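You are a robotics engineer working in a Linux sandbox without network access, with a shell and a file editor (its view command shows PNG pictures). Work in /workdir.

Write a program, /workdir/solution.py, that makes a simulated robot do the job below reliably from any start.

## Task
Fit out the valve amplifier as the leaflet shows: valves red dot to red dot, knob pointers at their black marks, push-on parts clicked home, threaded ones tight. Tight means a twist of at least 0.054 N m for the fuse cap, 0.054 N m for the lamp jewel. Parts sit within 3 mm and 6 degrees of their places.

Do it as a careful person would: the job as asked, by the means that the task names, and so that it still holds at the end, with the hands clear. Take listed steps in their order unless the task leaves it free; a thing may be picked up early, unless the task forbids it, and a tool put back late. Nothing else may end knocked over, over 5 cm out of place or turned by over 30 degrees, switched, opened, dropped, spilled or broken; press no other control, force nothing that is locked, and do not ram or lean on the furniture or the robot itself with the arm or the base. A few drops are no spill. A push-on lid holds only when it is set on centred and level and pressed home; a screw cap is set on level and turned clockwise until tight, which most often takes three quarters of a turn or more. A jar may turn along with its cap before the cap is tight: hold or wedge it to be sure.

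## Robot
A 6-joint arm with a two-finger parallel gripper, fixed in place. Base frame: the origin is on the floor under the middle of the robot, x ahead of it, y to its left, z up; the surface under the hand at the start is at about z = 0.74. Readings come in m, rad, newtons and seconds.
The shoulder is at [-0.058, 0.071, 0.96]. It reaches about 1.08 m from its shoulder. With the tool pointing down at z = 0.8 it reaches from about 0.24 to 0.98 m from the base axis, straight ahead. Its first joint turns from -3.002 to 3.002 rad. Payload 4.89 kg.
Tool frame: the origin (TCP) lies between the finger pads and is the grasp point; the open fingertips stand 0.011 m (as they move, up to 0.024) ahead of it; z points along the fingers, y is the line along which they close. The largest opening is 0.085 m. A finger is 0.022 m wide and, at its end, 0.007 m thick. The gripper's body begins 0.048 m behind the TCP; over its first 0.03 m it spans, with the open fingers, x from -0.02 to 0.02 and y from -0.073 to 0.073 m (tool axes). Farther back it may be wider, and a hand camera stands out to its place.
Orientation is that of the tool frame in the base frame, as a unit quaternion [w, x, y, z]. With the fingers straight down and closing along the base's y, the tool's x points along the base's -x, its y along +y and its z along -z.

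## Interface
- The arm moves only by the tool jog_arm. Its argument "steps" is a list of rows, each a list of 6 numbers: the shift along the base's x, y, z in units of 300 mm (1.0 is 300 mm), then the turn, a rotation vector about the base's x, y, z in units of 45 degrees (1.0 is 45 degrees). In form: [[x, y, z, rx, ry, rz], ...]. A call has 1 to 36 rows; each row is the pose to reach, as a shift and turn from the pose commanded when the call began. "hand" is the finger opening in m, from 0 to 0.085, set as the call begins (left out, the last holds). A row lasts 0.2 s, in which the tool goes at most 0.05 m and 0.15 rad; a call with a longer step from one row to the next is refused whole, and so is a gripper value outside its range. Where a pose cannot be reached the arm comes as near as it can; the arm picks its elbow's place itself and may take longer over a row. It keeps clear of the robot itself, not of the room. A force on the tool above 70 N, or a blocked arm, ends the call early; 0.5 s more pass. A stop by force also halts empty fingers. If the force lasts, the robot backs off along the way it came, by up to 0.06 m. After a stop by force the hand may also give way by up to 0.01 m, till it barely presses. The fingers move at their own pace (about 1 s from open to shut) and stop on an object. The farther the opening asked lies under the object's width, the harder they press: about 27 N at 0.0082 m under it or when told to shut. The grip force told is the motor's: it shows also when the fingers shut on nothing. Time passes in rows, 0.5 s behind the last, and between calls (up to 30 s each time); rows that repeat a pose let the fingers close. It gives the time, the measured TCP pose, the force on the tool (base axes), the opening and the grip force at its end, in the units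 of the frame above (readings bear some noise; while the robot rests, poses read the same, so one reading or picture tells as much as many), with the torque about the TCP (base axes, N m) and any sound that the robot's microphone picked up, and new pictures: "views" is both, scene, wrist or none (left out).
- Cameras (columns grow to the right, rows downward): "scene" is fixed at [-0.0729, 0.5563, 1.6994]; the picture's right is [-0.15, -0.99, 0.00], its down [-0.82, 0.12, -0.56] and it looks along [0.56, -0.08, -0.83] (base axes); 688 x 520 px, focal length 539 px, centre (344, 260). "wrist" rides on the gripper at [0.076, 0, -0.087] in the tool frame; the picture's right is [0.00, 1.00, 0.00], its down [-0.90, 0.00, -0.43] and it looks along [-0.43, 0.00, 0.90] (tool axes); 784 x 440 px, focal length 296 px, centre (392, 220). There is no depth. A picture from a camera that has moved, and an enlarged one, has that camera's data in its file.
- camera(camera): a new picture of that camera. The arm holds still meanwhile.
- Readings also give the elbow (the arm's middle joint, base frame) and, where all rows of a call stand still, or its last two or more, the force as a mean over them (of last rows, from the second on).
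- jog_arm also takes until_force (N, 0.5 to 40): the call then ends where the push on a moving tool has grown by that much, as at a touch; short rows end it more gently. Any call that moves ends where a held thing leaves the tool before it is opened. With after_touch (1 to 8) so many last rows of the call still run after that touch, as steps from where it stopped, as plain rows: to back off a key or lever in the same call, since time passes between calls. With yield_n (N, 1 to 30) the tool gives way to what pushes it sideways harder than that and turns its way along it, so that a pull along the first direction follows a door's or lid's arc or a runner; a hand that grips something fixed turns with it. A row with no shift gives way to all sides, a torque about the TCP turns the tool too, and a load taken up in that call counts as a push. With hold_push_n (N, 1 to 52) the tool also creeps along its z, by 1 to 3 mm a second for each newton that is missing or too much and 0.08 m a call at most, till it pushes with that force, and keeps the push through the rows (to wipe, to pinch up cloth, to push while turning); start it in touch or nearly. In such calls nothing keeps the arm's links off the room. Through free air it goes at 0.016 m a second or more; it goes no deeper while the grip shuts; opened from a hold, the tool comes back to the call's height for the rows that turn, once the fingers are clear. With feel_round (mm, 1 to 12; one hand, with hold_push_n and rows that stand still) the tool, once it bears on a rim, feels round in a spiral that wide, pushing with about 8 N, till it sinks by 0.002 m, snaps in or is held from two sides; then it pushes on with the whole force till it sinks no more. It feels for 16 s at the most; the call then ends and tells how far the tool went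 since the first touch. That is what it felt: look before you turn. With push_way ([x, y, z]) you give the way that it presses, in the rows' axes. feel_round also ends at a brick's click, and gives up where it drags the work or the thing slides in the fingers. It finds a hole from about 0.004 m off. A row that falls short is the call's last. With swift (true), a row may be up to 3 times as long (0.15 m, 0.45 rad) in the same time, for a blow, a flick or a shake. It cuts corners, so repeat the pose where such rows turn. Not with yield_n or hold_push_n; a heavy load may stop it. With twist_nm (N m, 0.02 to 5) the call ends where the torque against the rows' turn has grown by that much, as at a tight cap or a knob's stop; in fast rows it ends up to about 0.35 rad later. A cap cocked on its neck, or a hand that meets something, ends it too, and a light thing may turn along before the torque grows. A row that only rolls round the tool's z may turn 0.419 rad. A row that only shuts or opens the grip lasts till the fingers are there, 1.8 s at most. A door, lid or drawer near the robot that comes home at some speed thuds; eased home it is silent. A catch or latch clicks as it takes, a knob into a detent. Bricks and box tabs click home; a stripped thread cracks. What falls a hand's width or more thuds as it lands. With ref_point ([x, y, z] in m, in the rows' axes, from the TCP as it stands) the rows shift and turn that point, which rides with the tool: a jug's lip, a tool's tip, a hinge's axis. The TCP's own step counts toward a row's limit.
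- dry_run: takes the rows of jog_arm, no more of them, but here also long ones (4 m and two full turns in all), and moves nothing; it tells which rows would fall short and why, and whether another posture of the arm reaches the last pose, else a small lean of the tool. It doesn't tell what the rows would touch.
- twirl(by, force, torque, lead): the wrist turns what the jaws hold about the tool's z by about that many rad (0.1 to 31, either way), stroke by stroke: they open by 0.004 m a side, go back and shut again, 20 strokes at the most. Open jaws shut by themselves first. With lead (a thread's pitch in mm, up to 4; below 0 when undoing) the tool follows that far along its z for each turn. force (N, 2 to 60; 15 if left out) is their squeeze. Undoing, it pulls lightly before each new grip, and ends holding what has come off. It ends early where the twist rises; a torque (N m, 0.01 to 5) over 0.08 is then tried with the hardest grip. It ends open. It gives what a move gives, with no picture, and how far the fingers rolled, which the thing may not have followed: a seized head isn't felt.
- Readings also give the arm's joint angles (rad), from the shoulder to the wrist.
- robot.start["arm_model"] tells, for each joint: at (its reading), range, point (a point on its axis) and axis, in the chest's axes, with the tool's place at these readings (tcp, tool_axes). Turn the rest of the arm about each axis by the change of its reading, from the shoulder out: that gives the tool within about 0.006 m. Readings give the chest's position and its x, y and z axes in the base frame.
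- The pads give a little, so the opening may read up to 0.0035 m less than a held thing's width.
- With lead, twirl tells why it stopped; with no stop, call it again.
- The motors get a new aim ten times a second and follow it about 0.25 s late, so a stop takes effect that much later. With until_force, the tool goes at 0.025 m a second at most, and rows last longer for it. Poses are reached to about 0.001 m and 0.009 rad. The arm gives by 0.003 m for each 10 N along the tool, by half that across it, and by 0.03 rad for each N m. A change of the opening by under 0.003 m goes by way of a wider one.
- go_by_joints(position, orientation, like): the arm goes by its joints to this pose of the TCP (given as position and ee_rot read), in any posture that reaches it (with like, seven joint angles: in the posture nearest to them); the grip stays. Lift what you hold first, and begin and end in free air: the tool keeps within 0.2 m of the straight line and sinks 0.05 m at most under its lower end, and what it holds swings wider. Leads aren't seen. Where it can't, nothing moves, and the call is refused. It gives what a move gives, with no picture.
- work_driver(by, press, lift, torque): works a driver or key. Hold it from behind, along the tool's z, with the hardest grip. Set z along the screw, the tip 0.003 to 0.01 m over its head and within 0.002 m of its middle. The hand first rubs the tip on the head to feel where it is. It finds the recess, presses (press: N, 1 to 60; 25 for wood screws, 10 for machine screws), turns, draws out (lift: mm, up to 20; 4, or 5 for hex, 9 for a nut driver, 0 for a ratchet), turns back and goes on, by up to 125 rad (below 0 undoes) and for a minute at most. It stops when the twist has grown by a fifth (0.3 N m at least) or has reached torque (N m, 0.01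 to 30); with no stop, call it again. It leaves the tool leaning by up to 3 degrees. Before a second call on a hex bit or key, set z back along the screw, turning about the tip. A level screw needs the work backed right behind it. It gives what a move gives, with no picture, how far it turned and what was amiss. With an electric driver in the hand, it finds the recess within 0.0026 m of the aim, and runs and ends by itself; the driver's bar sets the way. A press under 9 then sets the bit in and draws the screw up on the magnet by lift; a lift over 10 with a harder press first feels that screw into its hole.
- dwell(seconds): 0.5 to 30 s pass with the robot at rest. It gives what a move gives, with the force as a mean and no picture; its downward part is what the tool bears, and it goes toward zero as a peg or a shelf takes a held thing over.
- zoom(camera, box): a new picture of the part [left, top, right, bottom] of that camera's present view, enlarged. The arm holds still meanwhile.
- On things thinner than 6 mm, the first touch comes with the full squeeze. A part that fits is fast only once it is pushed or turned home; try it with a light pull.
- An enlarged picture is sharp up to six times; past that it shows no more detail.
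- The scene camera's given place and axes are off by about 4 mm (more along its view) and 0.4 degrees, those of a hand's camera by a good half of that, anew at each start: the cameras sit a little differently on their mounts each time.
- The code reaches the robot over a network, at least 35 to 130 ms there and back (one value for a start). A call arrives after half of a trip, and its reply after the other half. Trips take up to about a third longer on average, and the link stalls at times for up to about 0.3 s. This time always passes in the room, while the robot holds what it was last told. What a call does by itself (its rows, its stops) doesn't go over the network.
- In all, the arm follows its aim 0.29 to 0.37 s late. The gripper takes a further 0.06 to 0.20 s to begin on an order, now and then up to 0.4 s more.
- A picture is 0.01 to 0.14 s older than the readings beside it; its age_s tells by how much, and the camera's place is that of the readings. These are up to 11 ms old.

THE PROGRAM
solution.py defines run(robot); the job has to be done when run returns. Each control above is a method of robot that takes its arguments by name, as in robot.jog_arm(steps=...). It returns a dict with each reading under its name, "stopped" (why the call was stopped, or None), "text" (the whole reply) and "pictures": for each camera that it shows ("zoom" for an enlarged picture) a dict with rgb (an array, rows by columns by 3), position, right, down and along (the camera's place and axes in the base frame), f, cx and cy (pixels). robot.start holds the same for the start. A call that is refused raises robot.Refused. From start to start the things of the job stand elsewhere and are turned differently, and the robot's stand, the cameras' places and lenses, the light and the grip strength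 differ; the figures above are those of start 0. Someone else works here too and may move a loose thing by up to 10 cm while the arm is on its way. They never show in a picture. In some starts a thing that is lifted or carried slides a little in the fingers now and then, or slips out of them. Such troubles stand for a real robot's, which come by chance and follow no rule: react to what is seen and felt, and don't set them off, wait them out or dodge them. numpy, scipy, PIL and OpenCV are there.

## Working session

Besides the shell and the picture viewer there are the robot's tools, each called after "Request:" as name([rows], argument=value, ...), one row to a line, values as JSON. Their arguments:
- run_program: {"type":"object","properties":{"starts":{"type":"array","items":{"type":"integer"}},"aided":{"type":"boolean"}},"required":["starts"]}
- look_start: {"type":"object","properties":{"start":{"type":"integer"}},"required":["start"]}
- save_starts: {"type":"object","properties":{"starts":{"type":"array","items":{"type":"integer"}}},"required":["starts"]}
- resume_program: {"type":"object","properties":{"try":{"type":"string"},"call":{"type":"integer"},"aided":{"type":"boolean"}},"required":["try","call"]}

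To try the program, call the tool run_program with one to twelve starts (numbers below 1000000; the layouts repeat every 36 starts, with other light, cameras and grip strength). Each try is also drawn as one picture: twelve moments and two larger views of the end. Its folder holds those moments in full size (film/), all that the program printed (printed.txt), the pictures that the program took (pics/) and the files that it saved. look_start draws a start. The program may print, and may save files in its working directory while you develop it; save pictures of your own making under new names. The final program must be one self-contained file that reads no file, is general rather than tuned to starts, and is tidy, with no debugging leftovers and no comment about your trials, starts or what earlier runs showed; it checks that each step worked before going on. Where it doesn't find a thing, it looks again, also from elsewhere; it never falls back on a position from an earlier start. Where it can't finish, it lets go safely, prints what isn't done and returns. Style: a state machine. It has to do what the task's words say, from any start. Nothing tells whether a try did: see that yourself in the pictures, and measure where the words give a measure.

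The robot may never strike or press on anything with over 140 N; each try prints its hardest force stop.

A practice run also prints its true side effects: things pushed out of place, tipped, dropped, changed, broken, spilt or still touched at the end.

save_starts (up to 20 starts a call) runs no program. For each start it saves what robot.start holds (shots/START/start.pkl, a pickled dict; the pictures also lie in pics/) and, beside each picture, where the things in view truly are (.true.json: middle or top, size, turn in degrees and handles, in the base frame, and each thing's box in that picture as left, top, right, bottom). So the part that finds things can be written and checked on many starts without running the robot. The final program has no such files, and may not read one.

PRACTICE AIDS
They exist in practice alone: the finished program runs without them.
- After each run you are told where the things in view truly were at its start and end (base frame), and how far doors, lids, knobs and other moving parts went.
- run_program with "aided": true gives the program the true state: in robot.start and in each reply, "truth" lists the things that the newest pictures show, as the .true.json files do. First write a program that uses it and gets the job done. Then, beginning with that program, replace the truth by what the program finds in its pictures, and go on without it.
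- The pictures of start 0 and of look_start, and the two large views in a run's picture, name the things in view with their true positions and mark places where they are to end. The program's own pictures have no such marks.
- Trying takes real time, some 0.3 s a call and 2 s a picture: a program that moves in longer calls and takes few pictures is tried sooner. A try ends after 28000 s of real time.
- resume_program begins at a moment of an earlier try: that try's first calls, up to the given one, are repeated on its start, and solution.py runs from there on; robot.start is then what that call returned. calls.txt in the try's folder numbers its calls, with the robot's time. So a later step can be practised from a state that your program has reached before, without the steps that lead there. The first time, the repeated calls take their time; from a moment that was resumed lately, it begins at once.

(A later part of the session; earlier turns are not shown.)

```bash
cd /workdir/dev/src; cat 00_head.py 10_geometry.py 20_world.py
```

```text
"""Fits out the valve amplifier in the order of its leaflet.

The hand camera finds the table and the chassis and is calibrated on the chassis' six red dots.  Each part is then
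measured from close by, gripped in a way that suits both where it stands and where it goes, checked in the hand,
felt into its place, and checked again.  Lengths are in metres and angles in radians, in the robot's base frame.
"""
from dataclasses import dataclass, field, replace
from functools import partial

import cv2
import numpy as np
from scipy import ndimage
from scipy.optimize import least_squares
from scipy.spatial.transform import Rotation

MM = 0.001
UP = np.array([0.0, 0.0, 1.0])
TABLE_Z = 0.740
DECK_Z = TABLE_Z + 57.3 * MM
HOLDER_Z = TABLE_Z + 26 * MM
TABLE_COLOUR = np.array([71, 40.5, 35.7])


@dataclass(frozen=True)
class Kind:
    """The shape of one sort of part.  Heights count from the part's foot."""
    name: str
    radius: float
    height: float
    width: float  # between the pads when gripped
    grip: tuple  # lowest and highest point of the wall that the pads hold
    balance: float  # height at which the pads hold it when it lies
    rim: float  # height of the foot over the deck where it first meets its socket
    seat: float  # height of the foot over the deck when it is home
    push: float  # force that seats it
    keyed: bool = False
    threaded: bool = False


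def kind_in_mm(name, radius, height, width, grip, balance, rim, seat, push, **flags):
    return Kind(name, radius * MM, height * MM, width * MM, (grip[0] * MM, grip[1] * MM), balance * MM, rim * MM,
                seat * MM, push, **flags)


SMALL = kind_in_mm("small valve", 10.5, 52, 21, (25, 42), 25, 23.6, 2.7, 14, keyed=True)
SHIELD = kind_in_mm("valve shield", 14.5, 58, 29, (28, 56), 30, 54, 4.7, 10)
OUTPUT = kind_in_mm("output valve", 16, 84, 28.4, (44, 70), 53, 14.7, 1.7, 12, keyed=True)
RECTIFIER = kind_in_mm("rectifier valve", 16, 102, 31, (58, 86), 53, 14.7, 1.7, 12, keyed=True)
FUSE = kind_in_mm("glass fuse", 3, 32, 6.3, (24, 32), 16, 21.5, 0.7, 4)
CAP = kind_in_mm("fuse cap", 9, 22, 17.5, (7, 22), 12, 32.7, 17.7, 4, threaded=True)
JEWEL = kind_in_mm("lamp jewel", 10, 17, 19.9, (3, 11), 7, 14, 8, 4, threaded=True)
KNOB = kind_in_mm("pointer knob", 17.5, 15, 12.2, (5, 15), 8, 13.5, 3.7, 8, keyed=True)

# The chassis in its own frame: x along the row of valves, y toward the transformers.
CHASSIS_HALF = np.array([200, 95]) * MM
DOTS = np.array([[x, -30] for x in (-160, -105, -50, 20, 85, 150)]) * MM
VALVE_ROW, CONTROL_ROW = -7.2, -67.1
STEPS = [(kind, np.array([x, y]) * MM) for kind, y, xs in (
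    (SMALL, VALVE_ROW, (-160, -105, -50)), (SHIELD, VALVE_ROW, (-160, -105, -50)), (OUTPUT, VALVE_ROW, (20, 85)),
    (RECTIFIER, VALVE_ROW, (150,)), (FUSE, CONTROL_ROW, (75,)), (CAP, CONTROL_ROW, (75,)),
    (JEWEL, CONTROL_ROW, (150,)), (KNOB, CONTROL_ROW, (-132, -77, -22))) for x in xs]
POSTS = np.array(  # x, y, radius, height of what stands on the bare deck
    [(x, VALVE_ROW, 12.4, 23.6) for x in (-160, -105, -50)] + [(x, VALVE_ROW, 16, 14.7) for x in (20, 85, 150)]
    + [(x, CONTROL_ROW, 3, 13) for x in (-132, -77, -22)]
    + [(75, CONTROL_ROW, 9, 14), (75, CONTROL_ROW, 5.5, 21.5), (150, CONTROL_ROW, 10, 4.5),
       (150, CONTROL_ROW, 7, 14)]) * MM
TRANSFORMERS = np.array(  # x, y, half sizes, height
    [(-115, 66, 25, 27, 73), (25, 66, 40, 27, 73), (141, 66, 49, 27, 73)]) * MM


# ---------------------------------------------------------------------------------------------------------------------
# Geometry.  A hand pose is [x, y, z, yaw, tilt]: the fingers lean by tilt toward the heading yaw and close across it.

CAMERA_PLACE = np.array([0.076, 0, -0.087])
CAMERA_AXES = np.array([[0, 1, 0], [-0.903, 0, -0.430], [-0.430, 0, 0.903]]).T  # right, down, along


def wrap(angle):
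    return (angle + np.pi) % (2 * np.pi) - np.pi


def unit(v):
    return v / np.linalg.norm(v, axis=-1, keepdims=True)


def heading(yaw):
    return np.stack([np.cos(yaw), np.sin(yaw), np.zeros_like(yaw)], -1)


def bearing(v):
    return np.arctan2(v[..., 1], v[..., 0])


def spin(yaw):
    """Rotation about the vertical."""
    return np.array([[np.cos(yaw), -np.sin(yaw), 0], [np.sin(yaw), np.cos(yaw), 0], [0, 0, 1]])


def tool_axes(poses):
    """Rotation matrices of hand poses."""
    ahead, tilt = heading(poses[..., 3]), poses[..., 4:5]
    z = np.sin(tilt) * ahead - np.cos(tilt) * UP
    y = np.cross(UP, ahead)
    return np.stack([np.cross(y, z), y, z], -1)


def raised(poses, height):
    return poses + np.array([0, 0, height, 0, 0])


def shifted(pose, shift):
    return pose + np.r_[shift, 0, 0]


def turned(pose, centre, angles):
    """The pose turned by each angle about the vertical through centre."""
    return np.array([np.r_[centre + spin(a) @ (pose[:3] - centre), pose[3] + a, pose[4]] for a in angles])


def between(a, b, step, turn):
    """Evenly spaced poses from a (left out) to b."""
    n = max(1.0, np.linalg.norm(b[:3] - a[:3]) / step, np.linalg.norm(b[3:] - a[3:]) / turn)
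    return np.linspace(a, b, int(np.ceil(n - 1e-6)) + 1)[1:]


@dataclass
class Frame:
    """A level frame."""
    origin: np.ndarray
    yaw: float

    def world(self, xy, z):
        xy = np.asarray(xy, float)
        flat = self.origin[:2] + xy @ spin(self.yaw)[:2, :2].T
        return np.concatenate([flat, np.broadcast_to(z, xy.shape[:-1])[..., None]], -1)

    def local(self, points):
        return (points[..., :2] - self.origin[:2]) @ spin(self.yaw)[:2, :2]


def level_grid(frame, half, step, z):
    """Points on a level rectangle, rows along the frame's y and columns along its x."""
    x, y = (np.arange(-round(h / step), round(h / step) + 1) * step for h in np.broadcast_to(half, 2))
    return frame.world(np.stack(np.meshgrid(x, y), -1), z)


def fingertip(opening):
    """How far the fingertips stand ahead of the TCP."""
    link = 57.15 * MM
    return 24 * MM - link * (1 - np.sqrt(1 - (opening / 2 / link - 0.09) ** 2))


def hand_spheres(opening):
    """Spheres (x, y, z, radius in the tool frame) that cover the gripper and its camera."""
    h, t = opening / 2 / MM, fingertip(opening) / MM
    knuckle, crank = np.array([h + 25, t - 45.5]), np.array([58, -63 - h / 2])
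    side = [(x, h + y, t, 0) for x in (-11, -5.5, 0, 5.5, 11) for y in (0, 7.5)]
    side += [(x, h + 3.75, t - z, 3.9) for x in (-7.3, 0, 7.3) for z in (4, 12, 22, 33)]
    side += [(x, h + 10, t - z, 4.2) for x in (-3.5, 3.5) for z in (11, 20, 29, 38)]
    side += [(x, h + 15, t - 43, 7) for x in (-7, 7)]
    side += [(x, *(knuckle + k * (crank - knuckle)), 7.5) for x in (-7, 7) for k in (0, 0.25, 0.5, 0.75, 1)]
    side += [(x, h + 7, t - 45, 6.5) for x in (-13, 13)]
    side += [(0, 42, -84, 20), (0, 22, -80, 24), (-41, 12, -96, 15), (-41, 12, -110, 15)]
    middle = [(0, 0, -70, 22), (80, 0, -99.5, 23), (55, 0, -112, 16)] + [(0, 0, z, 41) for z in range(-125, -250, -30)]
    return np.array(side + [(x, -y, z, r) for x, y, z, r in side] + middle) * MM


class Kinematics:
    """Closed-form model of the arm in its elbow-up posture."""
    UPPER, FORE, SIDE, WRIST, HAND = 0.425, 0.392, 0.134, 0.1, 0.242
    REACH, ROLL = 0.813, 2.89
    MAST = np.array([-0.13, -0.17])  # from the shoulder to the upright of the robot's own stand

    def __init__(self, start):
        self.shoulder = np.array(start["chest position"]) + start["arm_model"]["point"][0]
        self.barred = []  # places of the wrist that the robot has refused

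    def wrist(self, poses):
        return poses[..., :3] - self.HAND * tool_axes(poses)[..., 2]

    def solve(self, poses, leeway=0):
        """Whether the poses are in reach, the wrist's roll there, and spheres that cover wrist and forearm.

        With a leeway of 1 the limits are those for passing through, which are a little wider than those for working.
        """
        axes, centre = tool_axes(poses), self.wrist(poses)
        x, z = axes[..., 0], axes[..., 2]
        radius, hand_radius = (np.linalg.norm((p - self.shoulder)[:, :2], axis=1) for p in (centre, poses[:, :3]))
        turn = bearing(centre - self.shoulder) - np.arcsin(np.minimum(1, self.SIDE / radius))
        ahead = heading(turn)
        left = np.cross(UP, ahead)
        back = unit(np.cross(left, z))
        roll = np.arctan2(np.sum(np.cross(back, x) * z, 1), np.sum(back * x, 1))
        knee = centre + self.WRIST * back
        end = knee - self.SIDE * left
        along, height = np.sum((end - self.shoulder) * ahead, 1), end[:, 2] - self.shoulder[2]
        span = np.hypot(along, height)
        bend = np.clip((self.UPPER ** 2 + span ** 2 - self.FORE ** 2) / (2 * self.UPPER * span), -1, 1)
        rise = np.arctan2(height, along) + np.arccos(bend)
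        lean = self.UPPER * np.cos(rise)
        elbow = self.shoulder + lean[:, None] * ahead + self.UPPER * np.sin(rise)[:, None] * UP
        off_mast = [np.linalg.norm((p - self.shoulder)[:, :2] - self.MAST, axis=1) - 0.17 for p in (centre, end)]
        off_mast += [0.3 * (turn + 1.85), lean + 0.085 - 0.15 * np.maximum(turn - 1.25, 0)]  # forearm and elbow
        off_barred = [np.linalg.norm(centre - place, axis=1) - 0.025 for place in self.barred]
        off_body = np.min([span - 0.18, radius - 0.3, hand_radius - 0.25, *off_mast, *off_barred], 0)
        ok = ((span < self.REACH + 3 * MM * leeway) & (off_body > 5 * MM * (1 - leeway))
              & (abs(roll) < self.ROLL + 0.06 * leeway))
        points = [centre - 0.05 * back, centre, knee + 0.05 * back, knee - 0.07 * left, end, end - 0.05 * left]
        points += [end + k * (elbow - end) for k in (0.2, 0.4, 0.6)]
        return ok, roll, np.stack(points, 1)

    def unwound(self, poses):
        """The same poses with their yaw on the side of the wrist's stop where the arm really is."""
        poses = np.array(poses, float, ndmin=2)
        _, roll, _ = self.solve(poses)
        guess = bearing(poses[:, :3] - self.shoulder) - roll
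        poses[:, 3] = guess + wrap(poses[:, 3] - guess)
        return poses


# ---------------------------------------------------------------------------------------------------------------------
# What stands in the room, and how near the arm comes to it.

@dataclass(eq=False)
class Part:
    kind: Kind
    foot: np.ndarray
    axis: np.ndarray = field(default_factory=UP.copy)  # from the foot to the top
    yaw: float = 0.0  # of an upright keyed part; equals the chassis' yaw when it is fitted
    fitted: bool = False

    @property
    def upright(self):
        return self.axis[2] > 0.9

    @property
    def middle(self):
        return self.foot + self.axis * self.kind.height / 2

    def spheres(self):
        """Spheres (x, y, z, radius) that fill the part."""
        ends = min(self.kind.radius, self.kind.height / 2)
        heights = np.linspace(ends, self.kind.height - ends, 4)
        return np.c_[self.foot + heights[:, None] * self.axis, np.full(4, self.kind.radius)]


def corner_gap(a, b):
    """Signed distance to a shape, from the signed distances to two of its bounds at right angles."""
    return np.hypot(np.maximum(a, 0), np.maximum(b, 0)) + np.minimum(np.maximum(a, b), 0)


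def box_gap(frame, half, top, points):
    x, y = (abs(frame.local(points)) - half).T
    return corner_gap(corner_gap(x, y), points[:, 2] - top)


def rod_gap(foot, axis, radius, length, points):
    offset = points - foot
    along = offset @ axis
    side = np.sqrt(np.maximum(np.einsum("ij,ij->i", offset, offset) - along ** 2, 0))
    return corner_gap(side - radius, np.maximum(-along, along - length))


class World:
    """The table's frame has x pointing away from the robot.  Walls are assumed along its three far edges."""
    HOLDER_HALF = np.array([95, 28]) * MM
    EASEL_HALF, EASEL_HEIGHT, EASEL_SLOPE = np.array([0.097, 0.21]), 0.265, np.radians(63)

    def __init__(self, kinematics):
        self.kinematics = kinematics
        self.table = self.table_half = self.chassis = self.easel = None
        self.holders, self.parts = [], []

    def move_chassis(self, chassis):
        """Gives the chassis a new place.  What is fitted goes with it."""
        for part in self.parts:
            if part.fitted:
                part.foot, part.yaw = chassis.world(self.chassis.local(part.foot), part.foot[2]), chassis.yaw
        self.chassis = chassis

    def under(self, part):
        """The fitted parts that this one goes over."""
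        return [other for other in self.parts
                if other.fitted and np.linalg.norm((other.foot - part.foot)[:2]) < 10 * MM]

    def easel_gap(self, points):
        ahead = self.easel.local(points)[:, 0] + self.EASEL_HALF[0]
        slope = (points[:, 2] - TABLE_Z) * np.cos(self.EASEL_SLOPE) - ahead * np.sin(self.EASEL_SLOPE)
        return np.maximum(slope, box_gap(self.easel, self.EASEL_HALF, TABLE_Z + self.EASEL_HEIGHT, points)) - 8 * MM

    def solids(self, skip):
        """Each thing on the table, grown by the doubt about its place: (middle, extent, top, distance function)."""
        def box(frame, half, top):
            return frame.origin, np.hypot(*half), top, partial(box_gap, frame, half, top)

        def rod(foot, axis, radius, length):
            return (foot + axis * length / 2, radius + length / 2 * np.hypot(*axis[:2]),
                    foot[2] + max(0, length * axis[2]) + radius, partial(rod_gap, foot, axis, radius, length))

        if self.easel:
            yield self.easel.origin, 0.25, TABLE_Z + self.EASEL_HEIGHT, self.easel_gap
        if self.chassis:
            yield box(self.chassis, CHASSIS_HALF + 1 * MM, DECK_Z)
            for x, y, half_x, half_y, height in TRANSFORMERS:
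                yield box(Frame(self.chassis.world((x, y), 0), self.chassis.yaw), (half_x, half_y), DECK_Z + height)
            for x, y, radius, height in POSTS:
                yield rod(self.chassis.world((x, y), DECK_Z), UP, radius, height)
        for holder in self.holders:
            yield box(holder, self.HOLDER_HALF + 2 * MM, HOLDER_Z)
        for part in self.parts:
            if part not in skip:
                doubt = 0 if part.fitted else 2 * MM
                yield rod(part.foot, part.axis, part.kind.radius + doubt, part.kind.height + doubt)

    def gap(self, points, radii, skip=(), far=30 * MM):
        """Distance from spheres to the nearest thing on the table or wall, up to far."""
        gap = np.full(len(points), far)
        if self.table:
            u, v = self.table.local(points).T
            gap = np.minimum(gap, np.minimum(self.table_half[0] - u, self.table_half[1] - abs(v)) - radii)
        x, y, z = points.T.copy()
        bottom, span = z - radii - far, radii + far
        for middle, extent, top, distance in self.solids(skip):
            near = np.flatnonzero((abs(x - middle[0]) < span + extent) & (bottom < top))
            near = near[abs(y[near] - middle[1]) < span[near] + extent]
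            if len(near):
                gap[near] = np.minimum(gap[near], distance(points[near]) - radii[near])
        return gap

    def clearance(self, poses, opening, skip=(), load=None, leeway=0):
        """Least distance of arm, hand and load (spheres in the tool frame) at each pose; -1 when out of reach."""
        ok, _, arm = self.kinematics.solve(poses, leeway)
        spheres = hand_spheres(opening) if load is None else np.vstack([hand_spheres(opening), load])
        hand = poses[ok, None, :3] + spheres[:, :3] @ tool_axes(poses[ok]).transpose(0, 2, 1)
        points = np.concatenate([hand, arm[ok]], 1).reshape(-1, 3)
        radii = np.r_[spheres[:, 3], np.full(arm.shape[1], 0.05)]
        every = np.tile(radii, ok.sum())
        over_table = points[:, 2] - every - TABLE_Z
        gap = np.minimum(self.gap(points, every, skip), np.where(over_table > 0.7 * MM, over_table, -0.1))
        result = np.full(len(poses), -1.0)
        result[ok] = gap.reshape(-1, len(radii)).min(1)
        return result

    def path_clearance(self, waypoints, opening, skip=(), load=None):
        poses = np.vstack([waypoints[0]] + [between(a, b, 12 * MM, 0.1) for a, b in zip(waypoints, waypoints[1:])])
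        ok, roll, _ = self.kinematics.solve(poses, 1)
        if not ok[1:].all() or abs(np.diff(roll)).max() > 1:
            return -1.0
        return self.clearance(poses[1:], opening, skip, load, 1).min()
```

```bash
cd /workdir/dev/src; cat 30_plan.py 40_arm.py
```

```text
# ---------------------------------------------------------------------------------------------------------------------
# Planning: grips, viewpoints and routes.

PAD_HALF = 11 * MM
ROOMS = np.array([(10, 0.7), (5, 0.7), (4, -1.5)]) * MM  # how much wider than a part the fingers open; least clearance
STROKE_SLACK = 6 * MM  # how much wider they open between the strokes that turn a thread
PITCH = 1 * MM
TILTS = np.radians([0, 8, -8, 16, -16, 24, -24, 32, -32, 40, -40, 48, -48])
YAWS = np.radians(np.arange(0, 360, 10))


@dataclass
class Grip:
    """A hand pose relative to an upright part: the TCP lies reach ahead of the part's axis and height over its foot."""
    yaw: float
    tilt: float
    reach: float
    height: float
    width: float
    offset: float = 0.0  # of the gripped middle, toward a knob's pointer
    cost: float = 0.0

    def pose(self, part):
        yaw = part.yaw + self.yaw
        tcp = part.foot + self.reach * heading(yaw) + self.offset * heading(part.yaw + np.pi / 2) + self.height * UP
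        return np.r_[tcp, yaw, self.tilt]


@dataclass
class Transfer:
    """One move of a part: the hand's poses where it grips and where it lets go, and the part as it is left."""
    pick: np.ndarray
    place: np.ndarray
    width: float
    result: Part
    cost: float = 0.0

    def ending_at(self, spot, angle):
        """The same transfer, leaving the part turned by angle with its middle over this spot of the table."""
        part = self.result
        shift = np.r_[(spot - part.middle)[:2], TABLE_Z + (0 if part.upright else part.kind.radius) - part.foot[2]]
        foot = part.middle + spin(angle) @ (part.foot - part.middle) + shift
        return replace(self, place=shifted(turned(self.place, part.middle, [angle])[0], shift),
                       result=Part(part.kind, foot, spin(angle) @ part.axis, part.yaw + angle))


def make_grip(kind, yaw, tilt, width=None, offset=0.0, cost=0.0):
    """The grip whose lowest pad corner is at the lower end of the wall, with the part's axis well inside the pads."""
    width = width or kind.width
    lean, side = abs(tilt), np.copysign(1, tilt)
    level = min(0.6 * (kind.grip[1] - kind.grip[0]), 12 * MM)
    far = 2 * PAD_HALF / np.cos(lean) - level * np.tan(lean)
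    corner = (min(far, level / max(np.tan(lean), 1e-6)) - level * np.tan(lean)) / 2
    tip = fingertip(width)
    return Grip(yaw, tilt, side * (PAD_HALF * np.cos(lean) - tip * np.sin(lean) - corner),
                kind.grip[0] + PAD_HALF * np.sin(lean) + tip * np.cos(lean), width, offset, cost + 3 * lean)


def grips_for(kind):
    if kind is not KNOB:
        return [make_grip(kind, yaw, tilt) for tilt in TILTS for yaw in YAWS]
    across = [make_grip(kind, yaw, tilt) for tilt in TILTS for yaw in (0.5 * np.pi, 1.5 * np.pi)]
    return across + [make_grip(kind, yaw, tilt, 30 * MM, 2.4 * MM, 3) for tilt in TILTS for yaw in (0, np.pi)]


def upright_transfers(part):
    """Ways to hold an upright part, each leaving it as it stands."""
    return [Transfer(grip.pose(part), grip.pose(part), grip.width, part, grip.cost) for grip in grips_for(part.kind)]


def lying_transfers(part, stand_up):
    """Ways to hold a part that lies, near its balance so that it does not swing; the six best first.

    To stand it up, the hand leans toward the part's top and makes a quarter turn.
    """
    kind, tip = part.kind, fingertip(part.kind.width)
    standing, transfers = Part(kind, part.foot, yaw=bearing(part.axis)), []
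    for tilt in np.radians([45, 55, 35, 62, 28] if stand_up else [0, 18, -18, 35, -35]):
        lift = max(1.2 * MM, kind.radius - 13 * MM) + PAD_HALF * abs(np.sin(tilt)) + tip * np.cos(tilt) - kind.radius
        for along in (0, 0.2, 0.45):
            height = kind.balance + along * (kind.grip[1] - kind.balance) + lift * np.tan(tilt)
            for side in (-1, 1):
                pick = np.r_[part.foot + height * part.axis + lift * UP, bearing(-side * part.axis), side * tilt]
                if stand_up:
                    place = Grip(0, side * (tilt - np.pi / 2), side * lift, height, kind.width).pose(standing)
                    cost = 3 * abs(tilt - np.pi / 4) + 2 * along
                    transfers.append(Transfer(pick, place, kind.width, standing, cost))
                else:
                    transfers.append(Transfer(pick, pick, kind.width, part, 3 * abs(tilt) + 2 * along))
    return transfers


def rise_for(part):
    """How far the hand must rise before it may move sideways, with this part or after leaving it."""
    kind = part.kind
    if not part.upright:
        return 50 * MM
    return max(kind.height - kind.grip[0], kind.rim - kind.seat if part.fitted else HOLDER_Z - part.foot[2]) + 25 * MM


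class Planner:
    def __init__(self, world):
        self.world, self.kinematics = world, world.kinematics
        self.slack, self.margin = ROOMS[0]

    def column_costs(self, poses, widths, rise, skip):
        """Cost of going straight down to each pose from rise above it, with the fingers shut or a little open."""
        poses, widths, clearance = np.array(poses), np.broadcast_to(widths, len(poses)), np.ones(len(poses))
        for width in set(widths):
            for height, slack in [(0, 0), (rise, self.slack)] + [(h, self.slack) for h in np.arange(0, rise, 0.017)]:
                ok = (clearance > self.margin) & (widths == width)
                clearance[ok] = np.minimum(
                    clearance[ok], self.world.clearance(raised(poses[ok], height), width + slack, skip))
        return np.where(clearance > self.margin, 4 * MM / (np.maximum(clearance - self.margin, 0) + 1.7 * MM), np.inf)

    def pick_costs(self, part, transfers, skip):
        costs = self.column_costs([t.pick for t in transfers], [t.width for t in transfers], rise_for(part), skip)
        return costs + [transfer.cost for transfer in transfers]

    def next_transfer(self, part, fitted):
        """The transfer that fits a part, else one that brings it nearer to that; None if there is no room for any."""
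        def can_be_fitted(moved):
            return self.direct(moved, fitted, (part,))

        def can_be_stood_up(moved):
            return self.pick_costs(moved, lying_transfers(moved, True)[:6], (part,)).min() < 3

        for self.slack, self.margin in ROOMS:
            if part.upright:
                transfer = can_be_fitted(part) or self.staging(part, upright_transfers(part), can_be_fitted)
            else:
                transfer = (self.staging(part, lying_transfers(part, True))
                            or self.staging(part, lying_transfers(part, False), can_be_stood_up))
            if transfer:
                return transfer
        return None

    def direct(self, part, fitted, skip):
        """The best transfer of an upright part straight to its seat, or None."""
        here, there = upright_transfers(part), upright_transfers(fitted)
        pick, skip = self.pick_costs(part, here, skip), (*skip, *self.world.under(fitted))
        place = self.pick_costs(fitted, there, skip)
        if part.kind.threaded:
            place += 6 / (0.2 + self.turning_room(there, skip))
        if part.kind.keyed:
            first = second = np.argmin(pick + place)
        else:
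            by_tilt = pick.reshape(len(TILTS), -1), place.reshape(len(TILTS), -1)
            row = np.argmin(by_tilt[0].min(1) + by_tilt[1].min(1))
            first, second = (row * len(YAWS) + np.argmin(costs[row]) for costs in by_tilt)
        if not np.isfinite(pick[first] + place[second]):
            return None
        return replace(there[second], pick=here[first].pick)

    def turning_room(self, transfers, skip):
        """For each tilt and yaw, the angle (up to a quarter turn each way) through which the hand can turn there."""
        poses = np.array([transfer.place for transfer in transfers])
        free = self.world.clearance(poses, transfers[0].width + STROKE_SLACK, skip).reshape(len(TILTS), -1) > 1.5 * MM
        steps = sum(np.cumprod([np.roll(free, sign * k, 1) for k in range(10)], 0).sum(0) for sign in (-1, 1))
        return np.maximum(steps - 2, 0).ravel() * YAWS[1]

    def turning_window(self, pose, centre, opening, skip):
        """How far the hand can turn about the vertical through centre: (clockwise, counterclockwise)."""
        limits = []
        for sign in (-1, 1):
            clear = self.world.clearance(turned(pose, centre, sign * 0.03 * np.arange(1, 80)), opening, skip) > 1.5 * MM
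            limits.append(0.03 * np.sum(np.cumprod(clear)))
        return limits

    def free_spots(self, part):
        """Roomy places on the table within easy reach, the best first."""
        world = self.world
        spots = level_grid(world.table, world.table_half - 0.08, 0.02, TABLE_Z).reshape(-1, 3)
        room = world.gap(spots + 5 * MM * UP, np.zeros(len(spots)), (part,), far=0.09)
        ahead = bearing(spots - self.kinematics.shoulder)
        ease = np.mean([self.kinematics.solve(np.c_[spots + 0.05 * UP, ahead + turn, np.full(len(spots), tilt)])[0]
                        for turn in (0, np.pi / 2) for tilt in (-0.7, -0.35, 0.35, 0.7)], 0)
        score = room + 0.15 * ease - 0.02 * np.linalg.norm(spots - part.middle, axis=1)
        order, chosen = np.argsort(-score), []
        for spot in spots[order[room[order] > part.kind.radius + 15 * MM]]:
            if len(chosen) < 6 and all(np.linalg.norm(spot - other) > 0.07 for other in chosen):
                chosen.append(spot)
        return chosen

    def staging(self, part, transfers, useful=lambda moved: True):
        """The best of these transfers, made to end at a free spot where the part is left in a useful way; or None."""
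        costs = self.pick_costs(part, transfers, (part,))
        for index in np.argsort(costs)[:min(4, np.isfinite(costs).sum())]:
            transfer = self.set_aside(part, transfers[index], useful)
            if transfer:
                return transfer
        return None

    def set_aside(self, part, transfer, useful=lambda moved: True):
        for spot in self.free_spots(part):
            options = [transfer.ending_at(spot, angle) for angle in YAWS[::2]]
            poses = np.array([option.place for option in options])
            costs = self.column_costs(poses, transfer.width, rise_for(options[0].result), (part,))
            costs += 0.2 * abs(self.kinematics.solve(poses)[1])
            for index in np.argsort(costs)[:np.isfinite(costs).sum()]:
                moved = options[index].result
                spheres = moved.spheres()
                if self.world.gap(spheres[:, :3], spheres[:, 3], (part,)).min() > 10 * MM and useful(moved):
                    return options[index]
        return None

    def roomy_place(self):
        """A point high over the table where the arm is far from all its limits."""
        shoulder = self.kinematics.shoulder
        return shoulder + 0.58 * heading(bearing(self.world.table.origin - shoulder)) + 0.2 * UP

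    def route(self, start, goal, opening, skip=(), load=None):
        """Waypoints from start to goal that keep clear of everything, as low and short as may be; else None."""
        start, goal = self.kinematics.unwound([start, goal])
        ends = self.world.clearance(np.array([start, goal]), opening, skip, load, leeway=1)
        wanted = min(20 * MM, 0.8 * ends[ends > -1].min(initial=1))
        best, best_clearance = None, min(0, wanted) - 1 * MM
        for waypoints in self.routes(start, goal):
            clearance = self.world.path_clearance([start, *waypoints, goal], opening, skip, load)
            if clearance >= wanted:
                return [*waypoints, goal]
            if clearance > best_clearance:
                best, best_clearance = [*waypoints, goal], clearance
        return best

    def routes(self, start, goal):
        """Lists of waypoints to try: straight, over the top, by way of a roomy hub, and lastly by scattered poses."""
        def at(pose, z, xy=None):
            return np.r_[pose[:2] if xy is None else xy, z, pose[3:]]

        yield []
        heights = max(start[2], goal[2]) + np.array([0, 0.03, 0.06, 0.1, 0.15, 0.22])
        for z in heights:
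            yield [at(start, z), at(goal, z)]
        shoulder, middle = self.kinematics.shoulder, (start + goal) / 2
        hubs = [shoulder + radius * heading(bearing(point - shoulder)) for radius in (0.55, 0.42, 0.7)
                for point in (middle[:3], goal[:3], start[:3], self.world.table.origin)]
        for z in np.r_[heights[1:5], 1.1, 1.2]:
            for hub in hubs:
                for turn in ([middle], [start, goal]):
                    for rise in (1, 0.4, 0):
                        yield [at(start, start[2] + rise * max(0, z - start[2])),
                               *(at(pose, z, hub[:2]) for pose in turn),
                               at(goal, goal[2] + rise * max(0, z - goal[2]))]
        scatter = np.random.default_rng(0)
        for _ in range(400):
            hub = at(middle * (1, 1, 1, 1, 0), scatter.uniform(1, 1.2), hubs[scatter.integers(len(hubs))][:2])
            out, back = (end + (hub - end) * scatter.uniform(0, 1, 5) * scatter.uniform() for end in (start, goal))
            yield [out, hub, back]

    def viewpoint(self, target, distance, direction, yaw, opening, yaw_weight):
        """A clear pose whose camera sees target from about this distance and direction, with about this yaw."""
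        home = unit((self.kinematics.shoulder - target) * [1, 1, 0])
        ways = unit(np.vstack([way + np.outer([0, 0.2, -0.2, 0.45, -0.45, 0.8], home) for way in (direction, UP)]))
        grid = np.meshgrid(YAWS, np.radians([-36, -24, -12, 0, 12, 24, 36]), [1, 1.25, 1.6, 2.1], range(len(ways)))
        yaws, tilts, scales, way = (values.ravel() for values in grid)
        poses = np.c_[target + ways[way] * (distance * scales)[:, None], yaws, tilts]
        axes = tool_axes(poses)
        poses[:, :3] -= axes @ CAMERA_PLACE
        ray = np.einsum("nij,ni->nj", axes @ CAMERA_AXES, -ways[way])
        across, down = np.arctan2(ray[:, 0], ray[:, 2]), np.arctan2(ray[:, 1], ray[:, 2])
        cost = (abs(down + 0.27) + 0.5 * abs(across) + 0.5 * abs(tilts) + 1.2 * (scales - 1)
                + 3.8 * np.linalg.norm(ways[way] - direction, axis=1) + yaw_weight * abs(wrap(yaws - yaw))
                + np.maximum(abs(self.kinematics.solve(poses)[1]) - 2.6, 0))
        order = [i for i in np.argsort(cost) if abs(across[i]) < 0.6 and -0.5 < down[i] < -0.02]
        for batch in np.array_split(order, len(order) // 60 + 1):
            clear = self.world.clearance(poses[batch], opening) > 18 * MM
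            if clear.any():
                return poses[batch][np.argmax(clear)]
        return None


# ---------------------------------------------------------------------------------------------------------------------
# Moving the arm.

class Trouble(Exception):
    """A step did not go as planned."""


class Arm:
    """Rows count from the pose last commanded, so that pose is tracked here as the aim."""

    def __init__(self, robot, kinematics):
        self.robot, self.kinematics, self.sounds = robot, kinematics, ""
        self.read(robot.start)
        self.opening = self.width
        self.aim, self.aim_axes = self.pose, self.axes

    def read(self, reply):
        w, x, y, z = reply["ee_rot"]
        self.position, self.axes = np.array(reply["position"]), Rotation.from_quat([x, y, z, w]).as_matrix()
        yaw = bearing(self.axes[:, 1]) - np.pi / 2
        tilt = np.arctan2(self.axes[:, 2] @ heading(yaw), -self.axes[2, 2])
        self.pose = self.kinematics.unwound(np.r_[self.position, yaw, tilt])[0]
        self.force = np.array(reply.get("mean force") or reply["force"])
        self.torque, self.width = np.array(reply["ft_torque"]), reply["grip_width"]
        self.joints = np.array(reply["joint angles"])
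        self.stopped, self.text = reply.get("stopped"), reply["text"]
        self.sounds += "".join(line for line in self.text.splitlines() if line.startswith("heard"))

    def jog(self, poses, hold=0, hand=None, **options):
        """One call through these poses, standing still for hold more rows.  Tells whether it ran to its end."""
        poses = np.vstack([poses, np.repeat([poses[-1]], hold, 0)])
        turns = Rotation.from_matrix(tool_axes(poses) @ self.aim_axes.T).as_rotvec()
        rows = np.c_[(poses[:, :3] - self.aim[:3]) / 0.3, turns / (np.pi / 4)]
        squaring_up = np.linspace(0, rows[0], int(np.linalg.norm(turns[0]) / 0.149) + 2)[1:-1]
        rows = np.vstack([squaring_up, rows]).round(6)
        if hand is not None:
            self.opening = options["hand"] = float(np.clip(hand, 0, 0.085))
        self.read(self.robot.jog_arm(steps=rows.tolist(), views="none", **options))
        if "meet the robot's body" in self.text:
            self.kinematics.barred.append(self.kinematics.wrist(self.pose))
        if "on the row's line" in self.text:
            path = np.linspace(self.aim, poses[-1], 200)
            self.aim = path[np.argmin(np.linalg.norm(path[:, :3] - self.position, axis=1))]
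            self.aim_axes = tool_axes(self.aim)
            return False
        self.aim, self.aim_axes = poses[-1], tool_axes(poses[-1])
        if self.stopped or np.linalg.norm(self.position - self.aim[:3]) > 6 * MM:
            self.aim, self.aim_axes = self.pose, self.axes
            return False
        return True

    def near_aim(self, pose):
        """The same pose, with its yaw counted on from the aim's."""
        return np.r_[pose[:3], self.aim[3] + wrap(pose[3] - self.aim[3]), pose[4]]

    def line(self, goal, step=0.02, turn=0.1, **options):
        """A short straight move."""
        goal = self.near_aim(goal)
        step = max(step, np.linalg.norm(goal[:3] - self.aim[:3]) / 30)
        return self.jog(between(self.aim, goal, step, turn), **options)

    def follow(self, waypoints, hand=None):
        """A move through free air that pauses at each corner."""
        self.aim = self.kinematics.unwound(self.aim)[0]
        rows, last = [], self.aim
        for waypoint in waypoints:
            if np.linalg.norm(waypoint - last) > 1e-4 or not rows:
                rows += [*between(last, waypoint, 0.04, 0.13), waypoint]
            last = waypoint
        while rows:
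            count = sum(np.cumprod([np.linalg.norm(row[3:] - self.aim[3:]) < 2.7 for row in rows[:32]]))
            if not self.jog(np.array(rows[:count]), hand=hand):
                return False
            rows, hand = rows[count:], None
        return True

    def take_usual_posture(self, place):
        """Tells whether the arm has the posture that Kinematics describes, or could be given it by going to place.

        Where the joints have no direct way there, they go by a place further round, on the side where they are.
        """
        shoulder = self.kinematics.shoulder

        def usual(point):
            turn = bearing(point - shoulder) - 0.27
            return np.array([turn, 0.1, 0, 1.2, 1.3, np.pi / 2, turn])

        def go(point):
            try:
                self.read(self.robot.go_by_joints(position=point.tolist(), orientation=[0, 0, 1, 0],
                                                  like=usual(point).tolist()))
            except self.robot.Refused:
                return False
            self.aim, self.aim_axes = self.pose, self.axes
            return True

        if abs(self.joints - usual(self.position))[:6].max() < 1.5:
            return True
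        for _ in range(3):
            if go(place):
                return True
            for detour in np.linspace(bearing(place - shoulder), self.joints[0] + 0.27, 7)[1:]:
                if go(shoulder + 0.48 * heading(detour) + 0.32 * UP):
                    break
        return False

    def set_hand(self, opening):
        return self.jog(self.aim[None], hand=opening)

    def feel_round(self, push):
        """Feels in a small spiral for the way down and pushes on.  Tells whether the held part is then in a hole."""
        self.jog(self.aim[None], hold=2, hold_push_n=push, feel_round=3, push_way=[0, 0, -1])
        self.aim, self.aim_axes = self.pose, self.axes
        return "held from two sides" in self.text
```

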